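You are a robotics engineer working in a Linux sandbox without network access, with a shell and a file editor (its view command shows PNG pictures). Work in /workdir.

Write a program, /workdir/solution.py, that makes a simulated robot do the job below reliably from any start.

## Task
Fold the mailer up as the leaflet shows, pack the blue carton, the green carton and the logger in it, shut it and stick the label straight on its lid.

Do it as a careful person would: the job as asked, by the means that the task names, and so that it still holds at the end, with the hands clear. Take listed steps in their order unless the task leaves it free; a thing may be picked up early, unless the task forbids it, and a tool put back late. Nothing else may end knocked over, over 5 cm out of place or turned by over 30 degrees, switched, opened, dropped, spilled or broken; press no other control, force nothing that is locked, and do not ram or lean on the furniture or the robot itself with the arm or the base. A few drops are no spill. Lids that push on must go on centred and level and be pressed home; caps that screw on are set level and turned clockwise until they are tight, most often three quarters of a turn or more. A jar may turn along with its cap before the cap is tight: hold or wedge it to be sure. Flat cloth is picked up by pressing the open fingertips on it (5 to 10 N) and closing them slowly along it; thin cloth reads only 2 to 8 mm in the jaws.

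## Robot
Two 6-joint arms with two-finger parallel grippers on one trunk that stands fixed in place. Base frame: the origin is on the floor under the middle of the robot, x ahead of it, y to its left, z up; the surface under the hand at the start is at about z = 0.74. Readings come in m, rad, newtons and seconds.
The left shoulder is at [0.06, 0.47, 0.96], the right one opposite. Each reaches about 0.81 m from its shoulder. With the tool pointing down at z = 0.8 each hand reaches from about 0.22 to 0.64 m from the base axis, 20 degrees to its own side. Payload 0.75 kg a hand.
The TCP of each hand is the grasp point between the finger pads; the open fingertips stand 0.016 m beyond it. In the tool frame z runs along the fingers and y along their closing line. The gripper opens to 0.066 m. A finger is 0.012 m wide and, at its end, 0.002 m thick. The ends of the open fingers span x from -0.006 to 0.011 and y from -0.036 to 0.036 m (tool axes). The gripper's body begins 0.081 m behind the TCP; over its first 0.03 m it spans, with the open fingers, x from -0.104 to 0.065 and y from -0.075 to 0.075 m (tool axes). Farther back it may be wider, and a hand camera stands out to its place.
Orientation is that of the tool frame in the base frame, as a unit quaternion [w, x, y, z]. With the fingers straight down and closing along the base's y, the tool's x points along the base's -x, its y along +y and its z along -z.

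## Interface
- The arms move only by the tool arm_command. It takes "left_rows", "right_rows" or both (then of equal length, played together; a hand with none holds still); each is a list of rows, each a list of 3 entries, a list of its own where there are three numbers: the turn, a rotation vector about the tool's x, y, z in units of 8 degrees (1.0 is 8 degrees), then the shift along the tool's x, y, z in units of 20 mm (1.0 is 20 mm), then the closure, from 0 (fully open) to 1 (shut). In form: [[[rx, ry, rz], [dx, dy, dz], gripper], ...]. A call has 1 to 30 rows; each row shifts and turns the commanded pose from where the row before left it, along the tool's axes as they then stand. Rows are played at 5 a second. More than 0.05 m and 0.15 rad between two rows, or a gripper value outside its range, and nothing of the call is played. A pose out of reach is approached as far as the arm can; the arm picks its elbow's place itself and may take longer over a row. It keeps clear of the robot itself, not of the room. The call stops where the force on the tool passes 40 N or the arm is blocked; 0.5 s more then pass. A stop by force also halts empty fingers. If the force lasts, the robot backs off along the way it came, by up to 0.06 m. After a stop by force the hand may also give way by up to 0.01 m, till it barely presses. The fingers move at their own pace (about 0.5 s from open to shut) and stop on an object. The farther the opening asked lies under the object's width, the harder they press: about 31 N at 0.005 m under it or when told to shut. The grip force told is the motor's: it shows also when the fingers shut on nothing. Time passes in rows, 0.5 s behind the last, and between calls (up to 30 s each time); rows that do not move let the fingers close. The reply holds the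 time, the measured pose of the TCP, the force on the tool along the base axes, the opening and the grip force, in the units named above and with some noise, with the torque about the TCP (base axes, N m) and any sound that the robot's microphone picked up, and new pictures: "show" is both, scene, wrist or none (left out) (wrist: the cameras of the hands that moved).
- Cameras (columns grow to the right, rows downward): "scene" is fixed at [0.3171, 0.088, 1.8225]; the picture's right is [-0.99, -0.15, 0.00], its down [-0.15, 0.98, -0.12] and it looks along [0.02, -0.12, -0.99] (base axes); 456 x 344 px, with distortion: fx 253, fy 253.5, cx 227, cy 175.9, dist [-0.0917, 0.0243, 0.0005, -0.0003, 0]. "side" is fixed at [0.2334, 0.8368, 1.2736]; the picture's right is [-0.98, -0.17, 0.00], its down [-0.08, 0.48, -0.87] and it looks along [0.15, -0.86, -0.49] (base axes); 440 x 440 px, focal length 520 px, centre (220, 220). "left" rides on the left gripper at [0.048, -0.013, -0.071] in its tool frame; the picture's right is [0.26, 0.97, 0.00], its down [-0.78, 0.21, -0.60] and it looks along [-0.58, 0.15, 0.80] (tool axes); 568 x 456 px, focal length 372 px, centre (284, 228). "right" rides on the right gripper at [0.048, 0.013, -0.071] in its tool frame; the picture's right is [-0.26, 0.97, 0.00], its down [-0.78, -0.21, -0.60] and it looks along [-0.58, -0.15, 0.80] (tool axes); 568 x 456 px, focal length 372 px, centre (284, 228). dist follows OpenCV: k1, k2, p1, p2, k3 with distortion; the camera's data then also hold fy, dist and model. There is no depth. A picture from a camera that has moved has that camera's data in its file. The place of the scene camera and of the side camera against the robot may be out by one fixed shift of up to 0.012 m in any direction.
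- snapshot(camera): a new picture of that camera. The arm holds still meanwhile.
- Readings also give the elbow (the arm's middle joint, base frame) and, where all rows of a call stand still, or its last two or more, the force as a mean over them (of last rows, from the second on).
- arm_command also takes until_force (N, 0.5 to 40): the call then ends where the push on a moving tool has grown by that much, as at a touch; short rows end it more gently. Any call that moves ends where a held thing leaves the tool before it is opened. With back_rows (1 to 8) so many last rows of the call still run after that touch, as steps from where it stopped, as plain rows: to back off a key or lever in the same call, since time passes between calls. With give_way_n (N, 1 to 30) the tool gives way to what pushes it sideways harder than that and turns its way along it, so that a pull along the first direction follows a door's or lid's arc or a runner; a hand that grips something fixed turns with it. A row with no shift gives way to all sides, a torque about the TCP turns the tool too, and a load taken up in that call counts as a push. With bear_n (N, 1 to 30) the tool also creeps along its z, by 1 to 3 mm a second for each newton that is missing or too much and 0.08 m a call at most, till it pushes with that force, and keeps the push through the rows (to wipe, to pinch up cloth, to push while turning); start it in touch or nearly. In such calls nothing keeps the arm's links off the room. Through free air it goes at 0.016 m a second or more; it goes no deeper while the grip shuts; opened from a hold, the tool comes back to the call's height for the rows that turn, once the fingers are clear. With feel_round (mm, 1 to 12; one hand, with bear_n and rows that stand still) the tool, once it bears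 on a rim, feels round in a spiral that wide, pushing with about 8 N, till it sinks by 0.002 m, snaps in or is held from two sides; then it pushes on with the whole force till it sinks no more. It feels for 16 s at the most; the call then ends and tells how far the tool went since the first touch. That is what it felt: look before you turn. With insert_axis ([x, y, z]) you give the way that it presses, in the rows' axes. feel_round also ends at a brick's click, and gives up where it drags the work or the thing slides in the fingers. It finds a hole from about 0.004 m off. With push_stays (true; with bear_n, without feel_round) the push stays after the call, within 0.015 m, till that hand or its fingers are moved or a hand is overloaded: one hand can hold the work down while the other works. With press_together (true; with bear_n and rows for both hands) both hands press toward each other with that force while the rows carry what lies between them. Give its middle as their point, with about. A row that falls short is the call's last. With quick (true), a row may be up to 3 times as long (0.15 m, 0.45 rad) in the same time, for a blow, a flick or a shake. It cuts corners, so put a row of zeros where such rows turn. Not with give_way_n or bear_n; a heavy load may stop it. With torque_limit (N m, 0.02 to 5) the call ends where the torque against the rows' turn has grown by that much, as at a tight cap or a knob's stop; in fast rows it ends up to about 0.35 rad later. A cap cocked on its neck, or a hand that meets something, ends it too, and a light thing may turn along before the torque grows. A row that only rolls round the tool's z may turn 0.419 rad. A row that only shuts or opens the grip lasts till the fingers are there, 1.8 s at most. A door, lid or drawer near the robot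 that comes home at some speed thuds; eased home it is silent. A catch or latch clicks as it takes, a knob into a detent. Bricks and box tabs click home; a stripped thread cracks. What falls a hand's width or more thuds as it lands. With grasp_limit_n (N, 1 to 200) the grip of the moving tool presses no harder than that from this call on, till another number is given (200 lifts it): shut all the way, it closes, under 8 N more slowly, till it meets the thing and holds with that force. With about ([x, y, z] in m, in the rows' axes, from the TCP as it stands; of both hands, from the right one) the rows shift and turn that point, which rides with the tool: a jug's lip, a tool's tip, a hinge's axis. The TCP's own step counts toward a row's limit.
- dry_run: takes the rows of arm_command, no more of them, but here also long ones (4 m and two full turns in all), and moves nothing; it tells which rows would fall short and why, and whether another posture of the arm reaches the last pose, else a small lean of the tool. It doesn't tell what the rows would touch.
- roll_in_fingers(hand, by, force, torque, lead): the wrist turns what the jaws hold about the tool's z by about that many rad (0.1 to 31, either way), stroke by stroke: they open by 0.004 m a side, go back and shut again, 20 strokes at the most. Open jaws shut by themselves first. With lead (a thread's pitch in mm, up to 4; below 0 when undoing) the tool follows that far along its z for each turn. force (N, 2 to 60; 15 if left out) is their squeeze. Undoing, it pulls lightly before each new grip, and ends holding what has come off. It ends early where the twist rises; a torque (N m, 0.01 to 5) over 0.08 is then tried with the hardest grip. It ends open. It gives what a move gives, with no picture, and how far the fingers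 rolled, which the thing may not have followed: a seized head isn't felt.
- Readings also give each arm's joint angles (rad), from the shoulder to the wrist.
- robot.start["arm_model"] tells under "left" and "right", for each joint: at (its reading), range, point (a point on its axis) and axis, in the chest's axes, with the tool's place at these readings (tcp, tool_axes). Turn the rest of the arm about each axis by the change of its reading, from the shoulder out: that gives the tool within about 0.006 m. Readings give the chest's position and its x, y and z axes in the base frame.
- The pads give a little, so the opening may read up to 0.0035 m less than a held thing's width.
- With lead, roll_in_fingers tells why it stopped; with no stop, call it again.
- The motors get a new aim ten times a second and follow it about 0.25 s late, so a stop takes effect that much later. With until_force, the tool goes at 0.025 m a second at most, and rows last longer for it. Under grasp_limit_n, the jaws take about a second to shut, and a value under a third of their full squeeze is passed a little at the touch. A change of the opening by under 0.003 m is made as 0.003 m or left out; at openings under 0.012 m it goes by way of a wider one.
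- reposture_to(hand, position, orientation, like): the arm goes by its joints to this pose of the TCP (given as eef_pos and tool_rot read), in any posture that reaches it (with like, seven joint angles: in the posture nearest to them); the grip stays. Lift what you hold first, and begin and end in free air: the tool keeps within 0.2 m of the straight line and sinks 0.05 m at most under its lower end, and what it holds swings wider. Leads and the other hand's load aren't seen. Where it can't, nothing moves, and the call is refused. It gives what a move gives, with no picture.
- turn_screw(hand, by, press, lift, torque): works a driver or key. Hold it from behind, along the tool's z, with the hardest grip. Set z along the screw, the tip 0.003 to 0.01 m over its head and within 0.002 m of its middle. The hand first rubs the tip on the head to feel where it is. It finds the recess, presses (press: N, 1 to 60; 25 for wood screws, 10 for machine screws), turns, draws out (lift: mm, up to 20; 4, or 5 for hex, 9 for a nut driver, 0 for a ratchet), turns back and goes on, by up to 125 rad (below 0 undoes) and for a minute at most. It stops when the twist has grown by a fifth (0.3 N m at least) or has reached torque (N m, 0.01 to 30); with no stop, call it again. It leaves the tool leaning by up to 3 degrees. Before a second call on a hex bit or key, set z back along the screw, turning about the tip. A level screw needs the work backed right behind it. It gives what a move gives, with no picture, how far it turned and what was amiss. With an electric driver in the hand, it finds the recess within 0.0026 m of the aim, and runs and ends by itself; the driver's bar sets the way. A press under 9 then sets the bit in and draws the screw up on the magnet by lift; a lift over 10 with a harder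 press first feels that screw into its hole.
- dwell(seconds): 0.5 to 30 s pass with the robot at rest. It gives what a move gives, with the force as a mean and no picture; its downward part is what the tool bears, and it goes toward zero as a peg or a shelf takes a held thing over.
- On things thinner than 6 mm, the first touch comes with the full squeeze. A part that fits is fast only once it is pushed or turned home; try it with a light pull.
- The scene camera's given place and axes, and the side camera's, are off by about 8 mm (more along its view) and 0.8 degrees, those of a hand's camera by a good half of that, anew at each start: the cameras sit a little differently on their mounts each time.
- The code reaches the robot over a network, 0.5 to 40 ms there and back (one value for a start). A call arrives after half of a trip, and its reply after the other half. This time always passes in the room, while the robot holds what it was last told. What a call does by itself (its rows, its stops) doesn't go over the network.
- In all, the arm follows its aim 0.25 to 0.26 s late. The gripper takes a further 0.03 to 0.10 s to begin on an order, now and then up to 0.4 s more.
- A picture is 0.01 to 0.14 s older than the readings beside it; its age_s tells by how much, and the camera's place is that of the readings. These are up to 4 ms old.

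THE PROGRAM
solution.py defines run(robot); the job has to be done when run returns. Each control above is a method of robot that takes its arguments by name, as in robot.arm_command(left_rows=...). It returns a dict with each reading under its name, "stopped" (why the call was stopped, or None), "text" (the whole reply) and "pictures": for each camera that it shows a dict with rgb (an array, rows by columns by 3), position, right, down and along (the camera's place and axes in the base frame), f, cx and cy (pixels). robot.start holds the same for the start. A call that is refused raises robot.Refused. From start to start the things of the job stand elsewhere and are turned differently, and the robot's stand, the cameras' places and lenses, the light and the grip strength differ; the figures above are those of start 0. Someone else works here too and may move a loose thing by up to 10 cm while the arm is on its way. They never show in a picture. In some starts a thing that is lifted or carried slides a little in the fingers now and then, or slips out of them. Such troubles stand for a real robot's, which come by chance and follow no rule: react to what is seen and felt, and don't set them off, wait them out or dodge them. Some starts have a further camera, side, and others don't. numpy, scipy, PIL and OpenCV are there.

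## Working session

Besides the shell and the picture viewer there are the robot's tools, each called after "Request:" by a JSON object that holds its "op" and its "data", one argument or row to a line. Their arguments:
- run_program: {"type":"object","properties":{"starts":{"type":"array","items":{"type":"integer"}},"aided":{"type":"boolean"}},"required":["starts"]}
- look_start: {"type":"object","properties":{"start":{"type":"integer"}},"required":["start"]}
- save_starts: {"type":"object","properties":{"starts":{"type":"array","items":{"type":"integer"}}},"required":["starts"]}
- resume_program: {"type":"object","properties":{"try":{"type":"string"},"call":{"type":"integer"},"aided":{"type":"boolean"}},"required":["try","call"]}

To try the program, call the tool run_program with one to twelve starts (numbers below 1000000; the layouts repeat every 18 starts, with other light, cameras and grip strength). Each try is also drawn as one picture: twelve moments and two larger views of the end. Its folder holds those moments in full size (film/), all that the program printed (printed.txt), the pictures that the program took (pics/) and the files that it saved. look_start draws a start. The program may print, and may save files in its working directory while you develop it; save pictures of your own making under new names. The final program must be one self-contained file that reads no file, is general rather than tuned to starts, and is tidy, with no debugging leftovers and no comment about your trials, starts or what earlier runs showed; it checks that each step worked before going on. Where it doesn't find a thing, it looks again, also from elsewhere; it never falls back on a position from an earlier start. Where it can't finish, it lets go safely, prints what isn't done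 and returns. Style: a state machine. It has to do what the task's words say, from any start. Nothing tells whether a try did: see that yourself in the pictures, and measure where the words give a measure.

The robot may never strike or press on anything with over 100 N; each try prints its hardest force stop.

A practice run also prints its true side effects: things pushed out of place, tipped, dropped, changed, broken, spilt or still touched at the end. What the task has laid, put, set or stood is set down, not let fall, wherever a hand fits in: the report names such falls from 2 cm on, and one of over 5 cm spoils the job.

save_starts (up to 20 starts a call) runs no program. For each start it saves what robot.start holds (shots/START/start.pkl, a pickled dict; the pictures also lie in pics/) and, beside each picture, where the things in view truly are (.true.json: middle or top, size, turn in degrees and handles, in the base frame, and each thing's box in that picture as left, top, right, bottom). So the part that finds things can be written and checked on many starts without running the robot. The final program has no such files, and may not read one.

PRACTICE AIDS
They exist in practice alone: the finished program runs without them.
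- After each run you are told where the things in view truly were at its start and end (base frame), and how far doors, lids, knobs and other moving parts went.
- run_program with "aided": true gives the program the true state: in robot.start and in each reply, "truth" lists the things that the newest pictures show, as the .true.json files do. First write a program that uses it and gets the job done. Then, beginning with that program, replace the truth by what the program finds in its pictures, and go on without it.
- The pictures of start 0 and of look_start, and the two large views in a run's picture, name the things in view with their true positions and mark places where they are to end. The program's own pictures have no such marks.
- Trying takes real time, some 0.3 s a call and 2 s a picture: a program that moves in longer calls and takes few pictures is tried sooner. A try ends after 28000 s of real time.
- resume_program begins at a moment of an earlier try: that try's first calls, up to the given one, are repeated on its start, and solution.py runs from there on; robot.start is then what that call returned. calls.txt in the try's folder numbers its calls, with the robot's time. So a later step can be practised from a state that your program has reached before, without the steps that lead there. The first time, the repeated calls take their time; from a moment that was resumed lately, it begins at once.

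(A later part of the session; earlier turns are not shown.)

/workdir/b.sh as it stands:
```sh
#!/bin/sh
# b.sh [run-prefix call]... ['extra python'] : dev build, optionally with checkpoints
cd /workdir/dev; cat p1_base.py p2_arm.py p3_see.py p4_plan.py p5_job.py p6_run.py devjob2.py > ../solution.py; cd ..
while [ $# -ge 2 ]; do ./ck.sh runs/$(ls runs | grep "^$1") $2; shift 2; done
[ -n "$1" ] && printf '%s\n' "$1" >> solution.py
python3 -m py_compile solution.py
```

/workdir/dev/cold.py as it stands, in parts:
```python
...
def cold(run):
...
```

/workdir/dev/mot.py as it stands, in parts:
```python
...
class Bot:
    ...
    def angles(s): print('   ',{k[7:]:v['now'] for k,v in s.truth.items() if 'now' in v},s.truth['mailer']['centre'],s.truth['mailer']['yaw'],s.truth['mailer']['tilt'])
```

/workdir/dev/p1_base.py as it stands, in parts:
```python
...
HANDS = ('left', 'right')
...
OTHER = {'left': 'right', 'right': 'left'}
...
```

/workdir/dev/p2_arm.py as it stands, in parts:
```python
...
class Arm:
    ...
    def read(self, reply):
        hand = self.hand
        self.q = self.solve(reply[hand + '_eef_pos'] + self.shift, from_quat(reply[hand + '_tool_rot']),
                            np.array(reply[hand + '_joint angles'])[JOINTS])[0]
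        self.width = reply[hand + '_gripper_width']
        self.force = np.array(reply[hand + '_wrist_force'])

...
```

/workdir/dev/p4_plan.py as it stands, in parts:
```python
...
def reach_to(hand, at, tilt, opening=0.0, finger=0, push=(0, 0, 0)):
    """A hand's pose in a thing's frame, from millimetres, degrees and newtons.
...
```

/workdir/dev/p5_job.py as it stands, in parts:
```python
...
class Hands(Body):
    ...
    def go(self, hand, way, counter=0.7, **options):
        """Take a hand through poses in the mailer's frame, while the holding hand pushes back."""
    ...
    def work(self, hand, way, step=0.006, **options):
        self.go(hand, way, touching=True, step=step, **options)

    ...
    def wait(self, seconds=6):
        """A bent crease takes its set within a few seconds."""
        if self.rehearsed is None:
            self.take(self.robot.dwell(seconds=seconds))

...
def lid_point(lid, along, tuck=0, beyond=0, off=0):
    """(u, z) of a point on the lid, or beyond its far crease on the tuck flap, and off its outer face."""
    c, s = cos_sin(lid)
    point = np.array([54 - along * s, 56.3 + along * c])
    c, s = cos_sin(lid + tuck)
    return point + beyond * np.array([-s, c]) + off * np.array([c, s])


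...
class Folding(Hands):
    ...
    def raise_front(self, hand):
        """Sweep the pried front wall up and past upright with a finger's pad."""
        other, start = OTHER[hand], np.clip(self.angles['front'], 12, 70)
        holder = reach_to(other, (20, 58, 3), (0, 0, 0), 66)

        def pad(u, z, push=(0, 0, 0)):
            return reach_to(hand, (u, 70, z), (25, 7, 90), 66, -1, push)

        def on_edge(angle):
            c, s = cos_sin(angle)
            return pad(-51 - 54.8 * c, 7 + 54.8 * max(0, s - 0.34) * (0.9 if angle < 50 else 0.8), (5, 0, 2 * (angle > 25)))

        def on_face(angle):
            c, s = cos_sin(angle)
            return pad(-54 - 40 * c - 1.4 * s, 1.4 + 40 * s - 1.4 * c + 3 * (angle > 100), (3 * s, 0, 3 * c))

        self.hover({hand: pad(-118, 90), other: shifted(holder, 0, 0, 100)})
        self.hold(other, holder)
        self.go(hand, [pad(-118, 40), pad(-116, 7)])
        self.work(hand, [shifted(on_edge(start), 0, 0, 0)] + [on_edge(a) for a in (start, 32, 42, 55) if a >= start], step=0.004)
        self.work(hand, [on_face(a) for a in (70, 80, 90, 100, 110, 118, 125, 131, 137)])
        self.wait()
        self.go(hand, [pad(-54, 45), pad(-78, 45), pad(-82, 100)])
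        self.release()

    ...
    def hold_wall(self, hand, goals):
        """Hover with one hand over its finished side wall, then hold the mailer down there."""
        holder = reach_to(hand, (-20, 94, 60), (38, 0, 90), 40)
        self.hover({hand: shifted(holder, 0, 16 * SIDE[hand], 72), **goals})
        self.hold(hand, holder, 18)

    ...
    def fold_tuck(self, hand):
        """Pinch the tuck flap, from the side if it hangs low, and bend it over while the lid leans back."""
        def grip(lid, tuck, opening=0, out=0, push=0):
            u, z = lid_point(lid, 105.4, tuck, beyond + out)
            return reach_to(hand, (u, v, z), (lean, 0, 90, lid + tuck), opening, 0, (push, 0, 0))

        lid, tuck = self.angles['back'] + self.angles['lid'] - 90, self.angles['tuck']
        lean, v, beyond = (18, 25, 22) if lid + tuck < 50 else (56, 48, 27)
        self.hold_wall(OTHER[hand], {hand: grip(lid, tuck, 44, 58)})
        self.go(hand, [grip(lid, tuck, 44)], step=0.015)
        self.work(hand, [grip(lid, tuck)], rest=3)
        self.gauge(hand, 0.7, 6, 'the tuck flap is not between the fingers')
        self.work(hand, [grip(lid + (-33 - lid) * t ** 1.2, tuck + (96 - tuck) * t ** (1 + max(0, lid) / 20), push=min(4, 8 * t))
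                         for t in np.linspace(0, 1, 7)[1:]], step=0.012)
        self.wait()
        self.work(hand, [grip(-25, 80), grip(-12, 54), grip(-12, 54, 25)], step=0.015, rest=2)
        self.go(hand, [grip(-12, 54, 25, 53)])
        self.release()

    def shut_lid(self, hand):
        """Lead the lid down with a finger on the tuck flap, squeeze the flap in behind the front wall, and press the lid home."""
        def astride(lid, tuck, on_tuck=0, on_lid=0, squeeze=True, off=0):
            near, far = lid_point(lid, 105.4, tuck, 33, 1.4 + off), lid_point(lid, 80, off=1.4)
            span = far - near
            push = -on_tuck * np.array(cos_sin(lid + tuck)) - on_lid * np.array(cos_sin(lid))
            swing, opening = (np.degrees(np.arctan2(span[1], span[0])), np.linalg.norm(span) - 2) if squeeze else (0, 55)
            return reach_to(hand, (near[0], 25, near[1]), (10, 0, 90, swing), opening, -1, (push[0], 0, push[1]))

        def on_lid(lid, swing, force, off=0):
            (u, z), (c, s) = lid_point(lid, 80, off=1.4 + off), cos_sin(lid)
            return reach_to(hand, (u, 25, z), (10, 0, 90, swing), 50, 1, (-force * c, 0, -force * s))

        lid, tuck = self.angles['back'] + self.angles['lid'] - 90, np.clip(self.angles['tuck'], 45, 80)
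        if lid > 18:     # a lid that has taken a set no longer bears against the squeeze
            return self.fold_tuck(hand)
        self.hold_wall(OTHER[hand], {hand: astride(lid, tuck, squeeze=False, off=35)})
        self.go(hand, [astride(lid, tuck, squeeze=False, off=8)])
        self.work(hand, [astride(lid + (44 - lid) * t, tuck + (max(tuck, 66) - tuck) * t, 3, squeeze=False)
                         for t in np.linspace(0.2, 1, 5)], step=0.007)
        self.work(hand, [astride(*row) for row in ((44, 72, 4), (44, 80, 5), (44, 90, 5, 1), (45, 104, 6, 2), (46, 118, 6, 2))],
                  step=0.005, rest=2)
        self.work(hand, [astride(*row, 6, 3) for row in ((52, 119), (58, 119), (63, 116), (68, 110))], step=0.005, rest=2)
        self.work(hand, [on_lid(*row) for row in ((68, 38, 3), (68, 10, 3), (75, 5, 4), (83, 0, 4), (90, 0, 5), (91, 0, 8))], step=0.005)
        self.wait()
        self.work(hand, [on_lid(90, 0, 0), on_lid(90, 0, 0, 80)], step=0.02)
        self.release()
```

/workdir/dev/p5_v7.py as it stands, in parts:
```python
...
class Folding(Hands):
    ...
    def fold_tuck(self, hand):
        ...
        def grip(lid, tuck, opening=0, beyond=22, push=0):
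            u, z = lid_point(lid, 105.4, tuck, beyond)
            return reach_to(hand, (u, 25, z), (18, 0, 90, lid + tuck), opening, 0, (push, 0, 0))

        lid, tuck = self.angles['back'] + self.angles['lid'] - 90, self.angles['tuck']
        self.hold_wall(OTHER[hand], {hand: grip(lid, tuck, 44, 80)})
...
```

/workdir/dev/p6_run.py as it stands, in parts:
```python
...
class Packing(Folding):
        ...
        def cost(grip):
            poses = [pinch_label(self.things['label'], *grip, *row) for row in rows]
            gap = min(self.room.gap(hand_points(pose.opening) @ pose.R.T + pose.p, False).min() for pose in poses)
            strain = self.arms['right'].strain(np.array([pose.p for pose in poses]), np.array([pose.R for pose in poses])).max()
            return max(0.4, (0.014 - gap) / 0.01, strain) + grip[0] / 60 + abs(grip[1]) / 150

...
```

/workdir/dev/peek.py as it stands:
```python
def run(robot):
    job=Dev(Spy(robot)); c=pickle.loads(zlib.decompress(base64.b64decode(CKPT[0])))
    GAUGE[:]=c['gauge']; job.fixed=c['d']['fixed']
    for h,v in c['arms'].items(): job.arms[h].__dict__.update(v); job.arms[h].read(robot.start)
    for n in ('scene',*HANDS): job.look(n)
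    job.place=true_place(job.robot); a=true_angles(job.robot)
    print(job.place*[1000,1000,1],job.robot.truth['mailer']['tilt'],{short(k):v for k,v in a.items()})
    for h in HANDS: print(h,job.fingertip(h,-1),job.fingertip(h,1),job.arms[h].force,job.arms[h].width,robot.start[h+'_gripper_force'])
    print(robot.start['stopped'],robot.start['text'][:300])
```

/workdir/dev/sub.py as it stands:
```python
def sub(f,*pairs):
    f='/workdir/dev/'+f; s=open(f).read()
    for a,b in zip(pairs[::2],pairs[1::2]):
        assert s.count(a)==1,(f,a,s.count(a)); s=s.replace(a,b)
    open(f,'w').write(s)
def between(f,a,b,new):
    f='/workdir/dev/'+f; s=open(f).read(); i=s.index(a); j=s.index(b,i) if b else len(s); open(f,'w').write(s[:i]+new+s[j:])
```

Request:
{"op": "resume_program", "data": {
  "try": "102_start96",
  "call": 582,
  "aided": true
}}

```text
start 96: the program ran to its end; ended at 1354 s after 205 calls; force stops 1, the hardest at 50 N; side effects: none; picture: runs/115_start96/film.png
truly, at the start (base frame, m): mailer middle [0.331, 0.071, 0.741], turned -90.0 degrees; blue carton middle [0.397, 0.484, 0.763], turned 32.0 degrees; mailer inside top [0.335, 0.071, 0.743], turned -90.0 degrees; green carton middle [0.436, 0.42, 0.758], turned 32.0 degrees; logger middle [0.474, 0.359, 0.757], turned 32.0 degrees; label middle [0.39, -0.273, 0.815], turned -80.0 degrees; sample board middle [0.436, 0.42, 0.744], turned 32.0 degrees; mailer left inner wall middle [0.332, 0.256, 0.741], turned to 0.0 degrees (shut 90.0, open 0.0); mailer left wall top middle [0.331, 0.226, 0.741], turned to 0.0 degrees (shut 90.0, open 0.0); mailer left back ear middle [0.411, 0.187, 0.741], turned to 0.0 degrees (shut 90.0, open 0.0); mailer left outer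 wall middle [0.331, 0.195, 0.741], turned to -0.0 degrees (shut 90.0, open 0.0); mailer right front ear middle [0.25, -0.044, 0.741], turned to -0.0 degrees (shut 90.0, open 0.0); mailer right outer wall middle [0.33, -0.052, 0.741], turned to -0.0 degrees (shut 90.0, open 0.0); mailer left lid wing middle [0.493, 0.175, 0.741], turned to 0.0 degrees (shut 90.0, open 0.0); mailer right wall top middle [0.33, -0.083, 0.741], turned to 0.0 degrees (shut 90.0, open 0.0); mailer front wall middle [0.249, 0.072, 0.741], turned to -0.0 degrees (shut 90.0, open 0.0)
truly, at the end (base frame, m): mailer middle [0.401, 0.071, 0.741], turned -79.0 degrees; blue carton middle [0.394, 0.133, 0.758], turned -169.0 degrees; green carton middle [0.411, 0.023, 0.753], turned 8.0 degrees; label middle [0.39, -0.273, 0.815], turned -80.0 degrees; mailer left lid wing middle [0.381, 0.154, 0.8], turned to 88.2 degrees (shut 90.0, open 0.0); mailer left wall top middle [0.383, 0.162, 0.797], turned to 81.1 degrees (shut 90.0, open 0.0); mailer tuck flap middle [0.355, 0.061, 0.815], turned to 102.2 degrees (shut 90.0, open 0.0); mailer left outer wall middle [0.383, 0.165, 0.769], turned to 89.6 degrees (shut 90.0, open 0.0); mailer left inner wall middle [0.384, 0.158, 0.771], turned to 98.1 degrees (shut 90.0, open 0.0); mailer front wall middle [0.348, 0.06, 0.769], turned to 88.8 degrees (shut 90.0, open 0.0); mailer lid middle [0.407, 0.072, 0.817], turned to 65.8 degrees (shut 90.0, open 0.0); label feeder middle [0.427, -0.266, 0.777], turned -80.0 degrees; mailer right front ear middle [0.389, -0.026, 0.768], turned to 89.5 degrees (shut 90.0, open 0.0); mailer right lid wing middle [0.415, -0.013, 0.799], turned to 88.1 degrees (shut 90.0, open 0.0); mailer right wall top middle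 [0.42, -0.02, 0.797], turned to 84.5 degrees (shut 90.0, open 0.0); mailer back wall middle [0.454, 0.081, 0.769], turned to 90.6 degrees (shut 90.0, open 0.0)
truly, parts that move: mailer left inner wall turns from 90 (shut) to 0 (open) degrees: 0 at the start, 0 to 99.3 on the way, 98.1 at the end; mailer left wall top turns from 90 (shut) to 0 (open) degrees: 0 at the start, 0 to 81.1 on the way, 81.1 at the end; mailer left back ear turns from 90 (shut) to 0 (open) degrees: 0 at the start, 0 to 89.5 on the way, 89.5 at the end; mailer left outer wall turns from 90 (shut) to 0 (open) degrees: -0 at the start, -0 to 90.5 on the way, 89.6 at the end; mailer right front ear turns from 90 (shut) to 0 (open) degrees: -0 at the start, -0 to 89.5 on the way, 89.5 at the end; mailer right outer wall turns from 90 (shut) to 0 (open) degrees: -0 at the start, -0 to 90.5 on the way, 89.5 at the end; mailer left lid wing turns from 90 (shut) to 0 (open) degrees: 0 at the start, 0 to 90.4 on the way, 88.2 at the end; mailer right wall top turns from 90 (shut) to 0 (open) degrees: 0 at the start, 0 to 84.5 on the way, 84.5 at the end
      712 l lid=45 tuck=66 Lw=87 Rw=87 | [-0.2 -0.4  0. ] 0 l[-19.9  26.3 121.6][ 2.3  1.3 -0.6] w55 r[-20.7  94.1  58.4][-0.6  0.2 -1.6] w40
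      716 l lid=54 tuck=112 Lw=88 Rw=88 | [ 1.8  0.6 -1. ] 0 l[-18.8  25.  103.3][-1.4 -0.1 -2.2] w32 r[-21.2  95.2  57.6][-1.2  1.2 -2.4] w41
      720 l lid=68 tuck=113 Lw=88 Rw=88 | [ 1.8  0.6 -2. ] 0 l[-27.3  26.9  78. ][5.5 1.7 2.7] w34 r[-21.2  95.4  57.4][-1.3  1.4 -2.6] w41
   > 721 stopped in row 14 (left hand): the force on the tool passed its limit at 50 N (the readings are from after the stop); the commanded pose is now the measured one
shut the lid: a move was stopped
  [726] back=91(91) lid=66(66) tuck=87(102) Rbe=90(90) Rw=89(88) | [401.7  60.7  19.3] [0.2 0.3 0.3] 
shut the lid: attempt 4
  slide [400.  70.  10.]
  [741] front=88(89) | [400.5  70.   11.5] [ 0.  -0.4  0.5] 
  by right
shut the lid: the right hand cannot reach [ 0.3 -0.   0.8]
  [748]  | [400.8  69.8  11.5] [ 0.3 -0.6  0.5] 
shut the lid: attempt 5
  by right
shut the lid: the right hand cannot reach [ 0.3 -0.   0.8]
  [755] Lw=82(88) | [400.7  69.8  11.5] [ 0.2 -0.6  0.5] 
shut the lid: attempt 6
  by right
shut the lid: the right hand cannot reach [ 0.3 -0.   0.8]
  [762] tuck=84(102) Lw=76(88) | [400.7  69.9  11.4] [ 0.2 -0.5  0.4] 
shut the lid: attempt 7
  by right
shut the lid: the right hand cannot reach [ 0.3 -0.   0.8]
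  [769]  | [400.6  70.1  11.4] [ 0.1 -0.4  0.4] 
could not shut the lid: it did not work in 7 attempts
undone ['shut the lid'] calls 771 real 322 s
```

```bash
cd /workdir; grep -v "^{" runs/115_start96/out.txt | head -36 | sed 's/ r\[.*//' | cut -c1-150
```

```text
  [573] front=88(91) back=91 lid=54(54) tuck=45(42) Lbe=90(90) Lfe=90(90) Lw=87(88) Lo=90(90) Lt=80(80) Li=99(99) Rbe=90 Rfe=90 Rw=87(88) Ro=90(90) Rt
576 shut the lid
  slide [410. 110.  30.]
  [595] front=91(91) back=91(90) lid=48(49) Rfe=90(90) Rw=84(88) | [420.8 107.7  25.8] [ 0.3 -0.7 -0.2] 
  slide [410. 110.  30.]
  [609] Lw=90(88) Rw=80(88) | [420.6 108.4  26.5] [ 0.1 -0.1  0.5] 
  by right
      618 l lid=48 tuck=42 Lw=88 Rw=88 | [-0.1  0.1 -0.5] 0 l[-22.2  98.5  54.2][-2.3  4.2 -5.7] w39
      623 r lid=48 tuck=44 Lw=88 Rw=88 | [-0.1  0.1 -0.5] 0 l[-22.1  99.   53.8][-2.2  4.8 -6.1] w40
shut the lid: the right hand cannot reach [0.5 0.1 0.9]
  [633] lid=38(39) Rw=77(86) | [361.8  71.7  -6.6] [0.3 0.2 0.4] AGAIN
shut the lid: attempt 2
  slide [420. -10.  10.]
  [656] lid=42(43) | [418.9  -9.3   8.8] [ 0.5 -0.7 -0.2] 
  by right
      665 l lid=43 tuck=42 Lw=87 Rw=87 | [-0.5  0.7  0.2] 0 l[-20.9  97.2  55.7][-0.9  3.  -4.2] w40
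      670 r lid=43 tuck=43 Lw=87 Rw=87 | [-0.5  0.7  0.2] 0 l[-20.9  97.3  55.6][-0.9  3.2 -4.3] w40
      674 r lid=-23 tuck=89 Lw=85 Rw=86 | [0.5 0.7 1.2] 0 l[-21.5  99.2  53.9][-1.5  5.  -6.1] w40
shut the lid: the right hand cannot reach [ 0.5 -0.1  0.9]
  [681] back=89(84) lid=-5(-5) Lw=85(85) Rw=86(86) | [449.6 -25.7  15.8] [ 0.1 -0.1 -0.2] 
shut the lid: attempt 3
  drag [400.  60.  20.]
      689 l lid=-5 tuck=42 Lw=85 Rw=86 | [-1.1  0.1  0.2] 0 l[-53.2  46.7  38.4][ 0.   1.6 -2. ] w2
      694 l lid=-4 tuck=42 Lw=85 Rw=86 | [-1.5 -0.6  0. ] 0 l[-52.4  46.5  39.9][ 0.8  1.5 -0.5] w30
  [699] tuck=42(42) | [398.7  59.9  20. ] [ 0.2  0.4 -0. ] 
  by left
      707 r lid=-4 tuck=42 Lw=85 Rw=86 | [-0.2 -0.4  0. ] 0 l[ 97.4  26.9 209. ][ 1.1  1.9 -1.2] w55
      712 l lid=45 tuck=66 Lw=87 Rw=87 | [-0.2 -0.4  0. ] 0 l[-19.9  26.3 121.6][ 2.3  1.3 -0.6] w55
      716 l lid=54 tuck=112 Lw=88 Rw=88 | [ 1.8  0.6 -1. ] 0 l[-18.8  25.  103.3][-1.4 -0.1 -2.2] w32
      720 l lid=68 tuck=113 Lw=88 Rw=88 | [ 1.8  0.6 -2. ] 0 l[-27.3  26.9  78. ][5.5 1.7 2.7] w34
   > 721 stopped in row 14 (left hand): the force on the tool passed its limit at 50 N (the readings are from after the stop); the commanded pose is n
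shut the lid: a move was stopped
  [726] back=91(91) lid=66(66) tuck=87(102) Rbe=90(90) Rw=89(88) | [401.7  60.7  19.3] [0.2 0.3 0.3] 
shut the lid: attempt 4
  slide [400.  70.  10.]
  [741] front=88(89) | [400.5  70.   11.5] [ 0.  -0.4  0.5] 
```

```bash
cd /workdir/dev; cat > t70.py <<'EOF'
from cold import *
j,pic=cold('102_start96')
places=np.stack(np.meshgrid(np.arange(0.32,0.47,0.02),np.arange(-0.1,0.17,0.02),np.arange(-40,41,10)),-1).reshape(-1,3)
here=np.array([0.4,0.065,19.])
def rehearsal(hand,lean,lid,tuck,endlid,endtuck,spin=90):
    def grip(lid,tuck,opening=0,out=0):
        u,z=lid_point(lid,105.4,tuck,27+out); return reach_to(hand,(u,48,z),(lean,0,spin,lid+tuck),opening)
    holder=reach_to(OTHER[hand],(-20,94,60),(38,0,90),40)
    return [(OTHER[hand],holder),(hand,grip(lid,tuck,44,45)),(hand,grip(lid,tuck,44))]+[(hand,grip(lid+(endlid-lid)*t,tuck+(endtuck-tuck)*t)) for t in (0.3,0.6,1)]+[(hand,grip(0,tuck,25,45))]
for lean in (20,35,45,56,70,85):
  for spin in (90,-90):
    for end in ((-33,96),(-25,60)):
        out=[]
        for hand in HANDS:
            r=rehearsal(hand,lean,54,45,*end,spin); c=j.room.cost(r,places); k=c.argmin(); out.append(f'{hand[0]} here {j.room.cost(r,here[None])[0]:.1f} best {c[k]:.1f} at {np.round(places[k]*[1000,1000,1])}')
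        print(lean,spin,end,*out)
EOF
python3 t70.py
```

```text
20 90 (-33, 96) l here 6.1 best 0.2 at [460. 160. -30.] r here 6.1 best 1.3 at [440. 140.  30.]
20 90 (-25, 60) l here 6.1 best 0.2 at [460. 160. -30.] r here 6.1 best 1.4 at [ 420. -100.   40.]
20 -90 (-33, 96) l here 6.1 best 0.3 at [420. 140. -40.] r here 6.1 best 1.3 at [440. 140.  30.]
20 -90 (-25, 60) l here 6.1 best 0.3 at [420. 140. -40.] r here 6.1 best 1.4 at [ 400. -100.   40.]
35 90 (-33, 96) l here 5.8 best 0.5 at [460. 100. -20.] r here 4.5 best 1.1 at [460. 100.  30.]
35 90 (-25, 60) l here 5.8 best 0.5 at [460. 100. -20.] r here 4.5 best 1.3 at [420.  80.  30.]
35 -90 (-33, 96) l here 5.8 best 0.1 at [460. 140. -20.] r here 3.8 best 1.0 at [460. 100.  30.]
35 -90 (-25, 60) l here 5.8 best 0.1 at [460. 140. -20.] r here 3.8 best 1.2 at [360. 100.  40.]
45 90 (-33, 96) l here 5.6 best 0.6 at [460.  80. -20.] r here 3.6 best 0.8 at [420. 140.  30.]
45 90 (-25, 60) l here 5.6 best 0.6 at [460.  80. -20.] r here 3.6 best 1.0 at [460.  60.  20.]
45 -90 (-33, 96) l here 5.6 best 0.4 at [440. 140. -20.] r here 1.5 best 0.8 at [400. 140.  30.]
45 -90 (-25, 60) l here 5.6 best 0.4 at [440. 140. -20.] r here 1.5 best 1.0 at [360. 120.  30.]
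56 90 (-33, 96) l here 5.2 best 0.8 at [460. -20. -10.] r here 2.2 best 0.7 at [440. 140.  20.]
56 90 (-25, 60) l here 5.2 best 0.6 at [460.  20. -20.] r here 2.2 best 1.0 at [420. 100.  20.]
56 -90 (-33, 96) l here 5.2 best -0.3 at [440. 120. -10.] r here 1.4 best 0.5 at [440. 120.  20.]
56 -90 (-25, 60) l here 5.2 best -0.3 at [440. 120. -10.] r here 1.4 best 0.6 at [400.  80.  20.]
70 90 (-33, 96) l here 4.7 best 1.1 at [460. -60. -20.] r here 1.4 best 1.0 at [460. 140.  10.]
70 90 (-25, 60) l here 4.7 best 0.8 at [400. -80. -20.] r here 1.4 best 0.8 at [440. 120.  10.]
70 -90 (-33, 96) l here 4.6 best -0.4 at [460.  20. -10.] r here 1.4 best 0.0 at [360. 140.  20.]
70 -90 (-25, 60) l here 4.6 best -0.4 at [460.  20. -10.] r here 1.4 best 0.2 at [360. 120.  20.]
85 90 (-33, 96) l here 4.0 best 0.9 at [460.  60.  10.] r here 1.6 best 1.1 at [460.  80. -10.]
85 90 (-25, 60) l here 4.0 best 1.1 at [380. -80. -20.] r here 1.4 best 1.1 at [460. 100. -10.]
85 -90 (-33, 96) l here 3.3 best -0.4 at [400.  20.   0.] r here 1.4 best -0.4 at [380. 120.  10.]
85 -90 (-25, 60) l here 3.3 best -0.4 at [400.  20.   0.] r here 1.4 best -0.4 at [380. 120.  10.]
```

```bash
cd /workdir/dev; cat > /tmp/ed4.py <<'EOF'
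exec(open('sub.py').read())
sub('p5_job.py','''            u, z = lid_point(lid, 105.4, tuck, beyond + out)
            return reach_to(hand, (u, v, z), (lean, 0, 90, lid + tuck), opening, 0, (push, 0, 0))
''','''            u, z = lid_point(lid, 105.4, tuck, beyond)
            pose = reach_to(hand, (u, v, z), (lean, 0, spin, lid + tuck), opening, 0, (push, 0, 0))
            return pose._replace(p=pose.p - out / 1000 * pose.R[:, 2])
''','''        lean, v, beyond = (18, 25, 22) if lid + tuck < 50 else (56, 48, 27)
''','''        lean, spin, v, beyond = (18, 90, 25, 22) if lid + tuck < 50 else (75, -90, 58, 26)
''','grip(lid, tuck, 44, 58)','grip(lid, tuck, 44, 60)','grip(-12, 54, 25, 53)','grip(-12, 54, 25, 56)')
between('p5_job.py',"        lid, tuck = self.angles['back'] + self.angles['lid'] - 90, np.clip(self.angles['tuck'], 45, 80)","        self.wait()\n        self.work(hand, [on_lid(90, 0, 0)",'''        def tuck_in():
            self.hold_wall(OTHER[hand], {hand: astride(lid, tuck, squeeze=False, off=35)})
            self.go(hand, [astride(lid, tuck, squeeze=False, off=8)])
            self.work(hand, [astride(lid + (44 - lid) * t, tuck + (max(tuck, 66) - tuck) * t, 3, squeeze=False)
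                             for t in np.linspace(0.2, 1, 5)], step=0.007)
            self.work(hand, [astride(*row) for row in ((44, 72, 4), (44, 80, 5), (44, 90, 5, 1), (45, 104, 6, 2), (46, 118, 6, 2))],
                      step=0.005, rest=2)
            self.work(hand, [astride(*row, 5, 3) for row in ((52, 119), (58, 119), (63, 116), (68, 110))], step=0.005, rest=2)
            return [on_lid(68, 38, 3)]

        lid, tuck = self.angles['back'] + self.angles['lid'] - 90, np.clip(self.angles['tuck'], 45, 80)
        if lid < 18:
            way = tuck_in()
        elif lid + tuck < 132:     # a lid that has taken a set no longer bears against the squeeze
            return self.fold_tuck(hand)
        else:
            way = [on_lid(lid, 10, 0, 8)]
            self.hold_wall(OTHER[hand], {hand: on_lid(lid, 10, 0, 60)})
        self.work(hand, way + [on_lid(*row) for row in ((68, 10, 3), (75, 5, 4), (83, 0, 4), (90, 0, 5), (91, 0, 8))], step=0.005)
''')
EOF
python3 /tmp/ed4.py; cd ..; ./b.sh 102_start96 566 "TAIL=2; PEEK=('shut',); ONLY=('lid','tuck','Lw','Rw'); UNTIL='stick the label on'"
```

```text
(no output)
```

Request:
{"op": "resume_program", "data": {
  "try": "102_start96",
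  "call": 582,
  "aided": true
}}

```text
start 96: the program ran to its end; ended at 1167 s after 113 calls; force stops 0; side effects: none; picture: runs/116_start96/film.png
truly, at the start (base frame, m): mailer middle [0.331, 0.071, 0.741], turned -90.0 degrees; blue carton middle [0.397, 0.484, 0.763], turned 32.0 degrees; mailer inside top [0.335, 0.071, 0.743], turned -90.0 degrees; green carton middle [0.436, 0.42, 0.758], turned 32.0 degrees; logger middle [0.474, 0.359, 0.757], turned 32.0 degrees; label middle [0.39, -0.273, 0.815], turned -80.0 degrees; sample board middle [0.436, 0.42, 0.744], turned 32.0 degrees; mailer left inner wall middle [0.332, 0.256, 0.741], turned to 0.0 degrees (shut 90.0, open 0.0); mailer left wall top middle [0.331, 0.226, 0.741], turned to 0.0 degrees (shut 90.0, open 0.0); mailer left back ear middle [0.411, 0.187, 0.741], turned to 0.0 degrees (shut 90.0, open 0.0); mailer left outer wall middle [0.331, 0.195, 0.741], turned to -0.0 degrees (shut 90.0, open 0.0); mailer right front ear middle [0.25, -0.044, 0.741], turned to -0.0 degrees (shut 90.0, open 0.0); mailer right outer wall middle [0.33, -0.052, 0.741], turned to -0.0 degrees (shut 90.0, open 0.0); mailer left lid wing middle [0.493, 0.175, 0.741], turned to 0.0 degrees (shut 90.0, open 0.0); mailer right wall top middle [0.33, -0.083, 0.741], turned to 0.0 degrees (shut 90.0, open 0.0); mailer front wall middle [0.249, 0.072, 0.741], turned to -0.0 degrees (shut 90.0, open 0.0)
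truly, at the end (base frame, m): mailer middle [0.412, 0.072, 0.741], turned -71.0 degrees; blue carton middle [0.397, 0.125, 0.758], turned -161.0 degrees; label middle [0.39, -0.273, 0.815], turned -80.0 degrees; mailer left wall top middle [0.382, 0.16, 0.796], turned to 92.1 degrees (shut 90.0, open 0.0); mailer right wall top middle [0.442, -0.015, 0.797], turned to 80.4 degrees (shut 90.0, open 0.0); mailer right front ear middle [0.413, -0.025, 0.768], turned to 89.5 degrees (shut 90.0, open 0.0); mailer left lid wing middle [0.385, 0.153, 0.774], turned to 88.9 degrees (shut 90.0, open 0.0); mailer left outer wall middle [0.381, 0.163, 0.769], turned to 89.5 degrees (shut 90.0, open 0.0); mailer right lid wing middle [0.44, -0.008, 0.774], turned to 88.9 degrees (shut 90.0, open 0.0); mailer left inner wall middle [0.383, 0.156, 0.769], turned to 87.1 degrees (shut 90.0, open 0.0); mailer right inner wall middle [0.441, -0.012, 0.771], turned to 98.7 degrees (shut 90.0, open 0.0); mailer right outer wall middle [0.443, -0.019, 0.769], turned to 89.6 degrees (shut 90.0, open 0.0); mailer lid middle [0.412, 0.072, 0.794], turned to 91.2 degrees (shut 90.0, open 0.0); mailer front wall middle [0.361, 0.054, 0.769], turned to 89.1 degrees (shut 90.0, open 0.0); mailer tuck flap middle [0.363, 0.055, 0.768], turned to 88.3 degrees (shut 90.0, open 0.0); mailer back wall middle [0.462, 0.09, 0.769], turned to 91.3 degrees (shut 90.0, open 0.0)
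truly, parts that move: mailer left inner wall turns from 90 (shut) to 0 (open) degrees: 0 at the start, 0 to 99.1 on the way, 87.1 at the end; mailer left wall top turns from 90 (shut) to 0 (open) degrees: 0 at the start, 0 to 93.7 on the way, 92.1 at the end; mailer left back ear turns from 90 (shut) to 0 (open) degrees: 0 at the start, 0 to 0 on the way, 0 at the end; mailer left outer wall turns from 90 (shut) to 0 (open) degrees: -0 at the start, -0 to 90.5 on the way, 89.5 at the end; mailer right front ear turns from 90 (shut) to 0 (open) degrees: -0 at the start, -0 to 89.8 on the way, 89.5 at the end; mailer right outer wall turns from 90 (shut) to 0 (open) degrees: -0 at the start, -0 to 90.3 on the way, 89.6 at the end; mailer left lid wing turns from 90 (shut) to 0 (open) degrees: 0 at the start, 0 to 88.9 on the way, 88.9 at the end; mailer right wall top turns from 90 (shut) to 0 (open) degrees: 0 at the start, 0 to 80.4 on the way, 80.4 at the end
  [679] lid=90(91) tuck=88(88) Lw=89(89) Rw=89(89) | [411.2  71.7  19.1] [-0.3  0.2  0.1] 
undone [] calls 679 real 181 s
```

```bash
cd /workdir; grep -v "^{" runs/116_start96/out.txt | head -40 | sed 's/ r\[.*//' | cut -c1-130
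```

```text
  [573] front=91(91) back=91 lid=54(54) tuck=45(42) Lbe=90 Lfe=90 Lw=89(88) Lo=90(90) Lt=80(80) Li=99(99) Rbe=90 Rfe=90 Rw=89(88) 
576 shut the lid
  slide [420.  40.   0.]
  [592] back=91(91) lid=51(51) Lt=80(92) Li=99(87) | [429.2  42.8   5.7] [-0.3 -0.7 -0.3] 
  by left
      600 r lid=51 tuck=42 Lw=88 Rw=88 | [0.3 0.7 0.3] 0 l[-70.6 114.1 118.2][-0.6 -1.9  0.6] w44
      605 l lid=52 tuck=43 Lw=88 Rw=88 | [0.3 0.7 0.3] 0 l[-54.5  57.  118.3][-0.1 -1.  -0.8] w2
      609 l lid=-26 tuck=88 Lw=85 Rw=86 | [ 0.3  0.7 -0.7] 0 l[ 90.4  57.  161.1][ 2.  -1.   4.4] w2
      614 l lid=-5 tuck=53 Lw=85 Rw=86 | [ 0.3  0.7 -0.7] 0 l[ 57.9  58.6 176.4][-0.7  0.6 -2.3] w25
      619 r lid=-5 tuck=53 Lw=85 Rw=86 | [ 0.3  0.7 -0.7] 0 l[ 49.4 110.9 187.7][ 0.5 -1.2 -1.7] w25
  [623] lid=-5(-5) tuck=53(53) Lfe=90(90) Lw=86(85) Rbe=90(90) Rfe=90(90) | [430.1  43.1   5.2] [ 0.6 -0.3  0.2] 
shut the lid: attempt 2
  drag [410.  70.  20.]
      631 l lid=-5 tuck=53 Lw=85 Rw=86 | [-0.6  0.3 -0.2] 0 l[-52.6  44.9  38.4][ 0.4 -0.2 -1.9] w2
      636 l lid=-5 tuck=53 Lw=85 Rw=86 | [0.5 0.4 0. ] 0 l[-52.5  46.1  37.5][ 0.6  1.  -2.9] w30
  [641] Rw=86(86) | [410.6  71.   19.7] [ 0.1  0.6 -0.3] 
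  by left
      649 r lid=-5 tuck=53 Lw=85 Rw=86 | [-0.1 -0.6  0.3] 0 l[ 92.4  25.1 207.8][ 0.2  0.1 -2.6] w55
      654 l lid=46 tuck=64 Lw=88 Rw=88 | [-0.1  0.4  0.3] 0 l[-21.2  26.2 120.6][ 1.   1.1 -1.6] w55
      658 l lid=54 tuck=116 Lw=88 Rw=88 | [ 0.9  0.4 -0.7] 0 l[-18.3  26.  104.5][-0.9  0.9 -1. ] w32
      662 l lid=71 tuck=110 Lw=88 Rw=88 | [ 0.9  0.4 -0.7] 0 l[-31.3  27.2  73.6][ 1.6  2.1 -1.6] w33
      666 l lid=91 tuck=88 Lw=88 Rw=89 | [ 0.9  0.4 -0.7] 0 l[-50.6  27.5  55.2][ 1.3  2.4 -1.1] w50
      671 l lid=91 tuck=88 Lw=88 Rw=89 | [ 0.9  0.4 -0.7] 0 l[-52.9  25.1 137.7][-0.9  0.2 -0. ] w50
      675 r lid=91 tuck=88 Lw=88 Rw=89 | [ 0.9  0.4 -0.7] 0 l[-52.6  24.8 139. ][-0.6 -0.1  1.3] w50
  [679] lid=90(91) tuck=88(88) Lw=89(89) Rw=89(89) | [411.2  71.7  19.1] [-0.3  0.2  0.1] 
undone [] calls 679 real 181 s
```

```bash
cd /workdir; grep -v "^{" runs/110_start103/out.txt | head -42 | cut -c1-200; sed -n 338,368p runs/102_start103/calls.txt | awk '{printf "%s:%s:%s ", $1,$2,substr($4,1,4)}'; cat runs/102_start103/printed.txt | head
```

```text
  [354] front=78(76) back=69 tuck=11(13) Lbe=77 Lfe=81(81) Li=16(15) Rbe=79(79) Rfe=79(79) Ro=45(43) Ri=16(16) | [454.9  -9.7 -19.2] [-0.   0.7  0.8] AGAIN
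357 roll the left inner wall in
      366 r front=78 back=69 Lfe=81 Li=15 | [-1.   0.3 -0.8] 0 l[-373.3  129.9  249.3][-0.2  0.6 -0.7] w66 r[10.2 99.7 53.6][-1.2  1.7 -1.1] w66
      370 r front=79 back=67 Lfe=81 Li=15 | [-1.   0.3 -0.8] 0 l[-373.3  130.   249.2][-0.2  0.7 -0.8] w66 r[12.  86.8 53.2][ 0.5  1.8 -1.5] w66
      374 r front=80 back=67 Lfe=81 Li=15 | [-1.   0.3 -0.8] 0 l[-373.4  130.1  249.1][-0.3  0.8 -0.9] w66 r[12.  86.7 52.8][ 1.1  1.7 -1.3] w66
      378 r front=81 back=75 Lfe=81 Li=15 | [-1.   0.3 -0.8] 0 l[-373.4  130.   249.1][-0.4  0.7 -0.9] w66 r[10.6 85.4 51.3][ 0.9  0.4 -0.9] w54
      382 r front=85 back=84 Lfe=81 Li=15 | [-1.   0.3 -0.8] 0 l[-373.5  130.1  249.1][-0.4  0.8 -0.9] w66 r[ 8.2 84.7 48.3][ 0.2 -0.3 -0.6] w41
      386 r front=87 back=88 Lfe=81 Li=15 | [-1.   0.3 -0.8] 0 l[-373.5  130.1  249. ][-0.4  0.8 -1. ] w66 r[ 7.3 85.2 46.8][ 0.2  0.2 -0.2] w36
  walls [87.6 86.8] [86.7, 87.8, None, 80.6, 108.3, 97.0]
      395 l front=87 back=88 Lfe=84 Lo=54 Li=16 | [-1.   0.3 -0.8] 0 l[-15.6 174.1  77.2][0.2 0.6 0.7] w52 r[ 7.2 85.5 46.7][ 0.1  0.6 -0.3] w36
      399 l front=87 back=88 Lfe=84 Lo=70 Li=18 | [-1.   0.3 -0.8] 0 l[-16.  142.6  84.6][-0.1 -5.7  4.1] w52 r[ 7.1 85.8 46.7][ 0.   0.9 -0.3] w36
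      403 l front=87 back=88 Lfe=89 Lo=85 Lt=4 Li=20 | [-1.   0.3 -0.8] 0 l[-18.1 113.5  88.8][-2.1 -7.9  2.3] w52 r[ 7.3 85.7 46.8][ 0.2  0.8 -0.2] w36
      407 l front=87 back=88 Lfe=90 Lo=90 Lt=5 Li=20 | [-1.   0.3 -0.8] 0 l[-20.1 105.4  84.5][-3.8 -6.2 -1.3] w52 r[ 7.2 85.6 46.8][ 0.1  0.7 -0.2] w36
      411 l front=87 back=88 Lfe=90 Lo=90 Lt=10 Li=28 | [-1.   0.3 -0.8] 0 l[-19.4  97.   80.2][-3.3 -4.4 -1.7] w52 r[ 7.2 85.6 46.8][ 0.1  0.7 -0.2] w36
      415 l front=87 back=88 Lfe=90 Lo=90 Lt=15 Li=38 | [-1.   0.3 -0.8] 0 l[-19.2  89.3  73.1][-3.  -2.6 -2.1] w52 r[ 7.2 85.5 46.7][ 0.1  0.6 -0.3] w36
      419 l front=87 back=88 Lfe=90 Lo=90 Lt=29 Li=41 | [-1.   0.3 -0.8] 0 l[-18.4  80.8  64.5][-2.3 -1.1 -3.3] w46 r[ 7.2 85.4 46.7][ 0.   0.5 -0.3] w36
      423 l front=87 back=88 Lbe=90 Lfe=90 Lo=90 Lt=40 Li=41 | [-1.   0.3 -0.8] 0 l[-18.4  77.8  57.7][-2.2 -1.1 -3. ] w49 r[ 7.2 85.4 46.7][ 0.   0.5 -0.3] w36
      427 l front=87 back=88 Lbe=90 Lfe=90 Lo=90 Lt=50 Li=40 | [-1.  -0.7 -0.8] 0 l[-18.5  76.1  51.7][-2.4 -0.3 -3.1] w49 r[ 7.2 85.4 46.7][ 0.   0.5 -0.3] w36
      431 l front=87 back=88 Lbe=90 Lfe=90 Lo=90 Lt=59 Li=40 | [-1.  -0.7 -0.8] 0 l[-18.   75.4  46.1][-1.9  0.4 -2.3] w49 r[ 7.2 85.4 46.7][ 0.   0.5 -0.3] w36
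      435 l front=87 back=88 Lbe=90 Lfe=90 Lo=90 Lt=72 Li=40 | [-1.  -0.7 -0.8] 0 l[-17.2  75.3  39.2][-2.2  0.9 -3.8] w47 r[ 7.2 85.4 46.6][ 0.   0.5 -0.4] w36
      439 l front=87 back=88 Lbe=90 Lfe=90 Lo=90 Lt=80 Li=39 | [-1.  -0.7 -0.8] 0 l[-17.   74.9  34.9][-3.1  0.2 -3.6] w46 r[ 7.1 85.6 46.6][-0.   0.7 -0.4] w36
      443 l front=87 back=88 Lbe=90 Lfe=90 Lo=90 Lt=93 Li=38 | [-2.  -1.7 -1.8] 0 l[-15.3  75.5  29.4][-2.6 -0.2 -4.7] w41 r[ 6.9 85.6 46.5][-0.2  0.7 -0.5] w36
      447 l front=87 back=88 Lbe=89 Lfe=89 Lo=89 Lt=98 Li=38 | [-2.  -1.7 -1.8] 0 l[-13.7  76.   26.6][-2.3 -1.3 -3.1] w40 r[ 7.  85.6 46.5][-0.1  0.7 -0.5] w36
      451 l front=87 back=88 Lbe=89 Lfe=89 Lo=89 Lt=98 Li=47 | [-2.  -1.7 -1.8] 0 l[-12.9  77.9  22.2][-2.6 -1.5 -3.3] w35 r[ 7.2 85.9 46.5][ 0.   1.  -0.5] w36
      455 l front=87 back=88 Lbe=89 Lfe=89 Lo=89 Lt=98 Li=55 | [-2.  -1.7 -1.8] 0 l[-12.3  80.2  17.9][-3.2 -3.1 -3.9] w33 r[ 7.2 86.  46.5][ 0.1  1.  -0.5] w36
      459 l front=87 back=88 Lbe=89 Lfe=89 Lo=89 Lt=98 Li=59 | [-2.  -1.7 -1.8] 0 l[-10.4  83.   20.3][-1.4 -5.5  1. ] w33 r[ 7.2 86.  46.5][ 0.1  1.  -0.5] w36
      464 l front=87 back=88 Lbe=89 Lfe=89 Lo=89 Lt=84 Li=79 | [-1.  -2.7 -1.8] 0 l[-7.6 85.7 23.1][-0.1 -0.4 -0. ] w26 r[ 8.8 89.  44.7][ 1.7  3.9 -2.2] w36
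      468 l front=87 back=88 Lbe=91 Lfe=91 Lo=90 Lt=75 Li=94 | [-1.  -2.7 -1.8] 0 l[-7.2 86.5 22.8][ 1.7 -4.1  5. ] w19 r[ 9.1 89.2 44.5][ 1.9  4.  -2.4] w36
      472 l front=87 back=88 Lbe=90 Lfe=90 Lo=90 Lt=75 Li=105 | [ 0.  -2.7 -2.8] 0 l[-6.4 90.8 21.7][ 2.5 -1.8  4.3] w11 r[ 9.1 89.2 44.6][ 1.9  4.1 -2.3] w36
      476 l front=87 back=88 Lbe=90 Lfe=90 Lo=90 Lt=74 Li=106 | [-1.  -2.7 -1.8] 0 l[-7.6 90.1 21.9][ 1.3 -4.2  5.1] w10 r[ 9.  89.2 44.6][ 1.8  4.  -2.3] w36
      480 l front=87 back=88 Lbe=90 Lfe=90 Lo=90 Lt=75 Li=105 | [-1.  -2.7 -1.8] 0 l[-7.8 90.3 21.9][ 1.1 -4.6  5.1] w11 r[ 9.  89.2 44.6][ 1.8  4.1 -2.3] w36
   > 481 heard: click, click
      484 l front=87 back=88 Lbe=90 Lfe=90 Lo=90 Lt=80 Li=100 | [-1.  -2.7 -1.8] 0 l[-9.  90.7 18.7][-0.1 -4.1  3.9] w11 r[ 8.9 89.1 44.4][ 1.7  4.  -2.5] w36
      488 l front=87 back=88 Lbe=90 Lfe=90 Lo=90 Lt=81 Li=100 | [-1.  -1.7 -1.8] 0 l[-8.1 90.8 19.5][ 0.8 -4.   4.8] w11 r[ 8.5 89.  44.4][ 1.3  3.8 -2.5] w36
      492 l front=87 back=88 Lbe=89 Lfe=90 Lo=90 Lt=81 Li=98 | [-1.  -1.7 -1.8] 0 l[-7.7 92.4 19.7][ 1.2 -2.6  5.2] w16 r[ 8.4 89.  44.4][ 1.2  3.9 -2.5] w36
      496 l front=87 back=88 Lbe=89 Lfe=90 Lo=90 Lt=81 Li=98 | [-2.  -1.7 -1.8] 0 l[-8.1 91.5 21.9][ 0.9 -0.7  4.7] w30 r[ 8.4 89.  44.4][ 1.2  3.9 -2.5] w36
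      500 l front=87 back=88 Lbe=89 Lfe=90 Lo=90 Lt=81 Li=98 | [-2.  -1.7 -1.8] 0 l[-4.  86.5 17.1][ 5.1 11.9 -1. ] w66 r[ 8.3 88.9 44.4][ 1.1  3.8 -2.5] w36
      504 l front=87 back=88 Lbe=89 Lfe=90 Lo=90 Lt=81 Li=98 | [-2.  -1.7 -1.8] 0 l[-1.6 82.4 11.6][7.3 7.9 3.4] w66 r[ 8.1 88.8 44.4][ 0.9  3.7 -2.5] w36
      508 l front=87 back=88 Lbe=89 Lfe=90 Lo=90 Lt=81 Li=98 | [-2.  -1.7 -1.8] 0 l[-2.5 82.4 10.6][6.4 8.  2.5] w65 r[ 8.1 88.8 44.3][ 0.9  3.7 -2.6] w36
      512 r front=87 back=88 Lbe=89 Lfe=90 Lo=90 Lt=81 Li=98 | [-2.  -1.7 -1.8] 0 l[-2.7 82.4 10.6][6.2 7.9 2.5] w65 r[ 8.9 86.9 46.7][ 1.6  1.8 -0.2] w38
      516 r front=87 back=88 Lbe=90 Lfe=90 Lo=90 Lt=81 Li=98 | [-2.  -1.7 -1.8] 0 l[-2.7 82.4 10.6][6.2 7.9 2.5] w65 r[ 8.4 85.9 56.2][ 1.2  0.9 -2.7] w38
      520 r front=90 back=87 Lbe=90 Lfe=90 Lo=90 Lt=81 Li=98 | [-2.  -1.7 -1.8] 0 l[-2.8 82.4 10.6][6.1 8.  2.5] w65 r[ -8.7 109.7 120. ][-0.8  0.7 -2.9] w38
338:632.0:arm_ 339:632.0:snap 340:632.0:snap 341:633.4:arm_ 342:637.1:arm_ 343:640.0:arm_ 344:640.0:snap 345:640.0:snap 346:641.1:arm_ 347:643.6:arm_ 348:643.6:snap 349:643.6:snap 350:645.2:arm_ 351:647.8:arm_ 352:647.8:snap 353:647.8:snap 354:651.5:arm_ 355:652.6:arm_ 356:655.1:arm_ 357:661.0:arm_ 358:662.9:arm_ 359:665.2:arm_ 360:667.5:arm_ 361:671.7:arm_ 362:674.0:arm_ 363:680.4:arm_ 364:680.4:snap 365:680.4:snap 366:680.4:snap 367:687.8:arm_ 368:687.8:snap roll the left inner wall in: attempt 2
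roll the left inner wall in: attempt 3
roll the left inner wall in: attempt 4
could not roll the left inner wall in: the mailer does not look as it should
not done: roll the left inner wall in; lock the left side wall; roll the right inner wall in; lock the right side wall; pack the blue carton; pack the green carton; pack the logger; fold the left wing in; fold the right wing in; bend the tuck flap; shut the lid; stick the label on; smooth the label
```

```bash
cd /workdir; sed -i '$d' dev/peek.py; ./b.sh 102_start103 337 "$(cat dev/peek.py)"
```

```text
(no output)
```

Request:
{"op": "resume_program", "data": {
  "try": "102_start103",
  "call": 345,
  "aided": true
}}

```text
start 103: the program ran to its end; ended at 640 s after 3 calls; force stops 0; side effects: wj mailer right front ear is still touched; wj mailer right back ear is still touched; picture: runs/117_start103/film.png
truly, at the start (base frame, m): mailer middle [0.385, 0.016, 0.741], turned -56.0 degrees; blue carton middle [0.476, 0.333, 0.763], turned -105.0 degrees; mailer inside top [0.388, 0.018, 0.743], turned -56.0 degrees; green carton middle [0.404, 0.353, 0.758], turned -105.0 degrees; logger middle [0.334, 0.372, 0.757], turned -105.0 degrees; label middle [0.353, -0.304, 0.815], turned -97.0 degrees; mailer front wall middle [0.317, -0.029, 0.741], turned to 0.0 degrees (shut 90.0, open 0.0); sample board middle [0.404, 0.353, 0.744], turned -105.0 degrees; mailer left front ear middle [0.254, 0.068, 0.741], turned to -0.0 degrees (shut 90.0, open 0.0); mailer right front ear middle [0.383, -0.125, 0.741], turned to -0.0 degrees (shut 90.0, open 0.0); mailer left outer wall middle [0.316, 0.119, 0.741], turned to -0.0 degrees (shut 90.0, open 0.0); mailer right outer wall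 middle [0.453, -0.087, 0.741], turned to -0.0 degrees (shut 90.0, open 0.0); mailer left wall top middle [0.299, 0.144, 0.741], turned to 0.0 degrees (shut 90.0, open 0.0); mailer right wall top middle [0.471, -0.112, 0.741], turned to 0.0 degrees (shut 90.0, open 0.0); mailer back wall middle [0.453, 0.061, 0.741], turned to -0.0 degrees (shut 90.0, open 0.0); mailer left inner wall middle [0.282, 0.169, 0.741], turned to 0.0 degrees (shut 90.0, open 0.0)
truly, at the end (base frame, m): mailer middle [0.455, -0.012, 0.741], turned -110.0 degrees; blue carton middle [0.476, 0.333, 0.763], turned -105.0 degrees; mailer inside top [0.458, -0.013, 0.743], turned -110.0 degrees; green carton middle [0.404, 0.353, 0.758], turned -105.0 degrees; logger middle [0.334, 0.372, 0.757], turned -105.0 degrees; label middle [0.353, -0.304, 0.815], turned -97.0 degrees; mailer right back ear middle [0.456, -0.103, 0.768], turned to 106.4 degrees (shut 90.0, open 0.0); mailer right outer wall middle [0.415, -0.121, 0.76], turned to 43.3 degrees (shut 90.0, open 0.0); mailer right front ear middle [0.395, -0.085, 0.768], turned to 98.6 degrees (shut 90.0, open 0.0); mailer right wall top middle [0.408, -0.142, 0.782], turned to 0.7 degrees (shut 90.0, open 0.0); mailer right inner wall middle [0.402, -0.157, 0.807], turned to 16.0 degrees (shut 90.0, open 0.0); mailer right lid wing middle [0.474, -0.13, 0.85], turned to -0.8 degrees (shut 90.0, open 0.0); mailer back wall middle [0.506, -0.03, 0.769], turned to 88.7 degrees (shut 90.0, open 0.0); mailer front wall middle [0.403, 0.007, 0.769], turned to 87.9 degrees (shut 90.0, open 0.0); mailer lid middle [0.509, -0.031, 0.849], turned to -1.4 degrees (shut 90.0, open 0.0); mailer tuck flap middle [0.507, -0.031, 0.925], turned to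 12.6 degrees (shut 90.0, open 0.0)
truly, parts that move: mailer front wall turns from 90 (shut) to 0 (open) degrees: 0 at the start, 0 to 87.9 on the way, 87.9 at the end; mailer left front ear turns from 90 (shut) to 0 (open) degrees: -0 at the start, -0 to 80.6 on the way, 80.6 at the end; mailer right front ear turns from 90 (shut) to 0 (open) degrees: -0 at the start, -0 to 98.6 on the way, 98.6 at the end; mailer left outer wall turns from 90 (shut) to 0 (open) degrees: -0 at the start, -0 to -0 on the way, -0 at the end; mailer right outer wall turns from 90 (shut) to 0 (open) degrees: -0 at the start, -0 to 43.3 on the way, 43.3 at the end; mailer left wall top turns from 90 (shut) to 0 (open) degrees: 0 at the start, 0 to 0.7 on the way, 0.7 at the end; mailer right wall top turns from 90 (shut) to 0 (open) degrees: 0 at the start, 0 to 0.7 on the way, 0.7 at the end; mailer back wall turns from 90 (shut) to 0 (open) degrees: -0 at the start, -0 to 88.7 on the way, 88.7 at the end
[454.9 -10.4 -20. ] 0 {'front': 87.9, 'back': 88.7, 'lid': -1.4, 'tuck': 12.6, 'Rbe': 106.4, 'Rfe': 98.6, 'Rw': -0.8, 'Ro': 43.3, 'Rt': 0.7, 'Ri': 16.0}
left [-150.8   66.   231.3] [-103.1  114.3  231. ] [-6.4  6.  -1.5] 0.0659 0.1
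right [25.9 81.2 51.4] [-9.5 84.7 42.1] [ 7.   3.8 21.5] 0.0348 0.0
```

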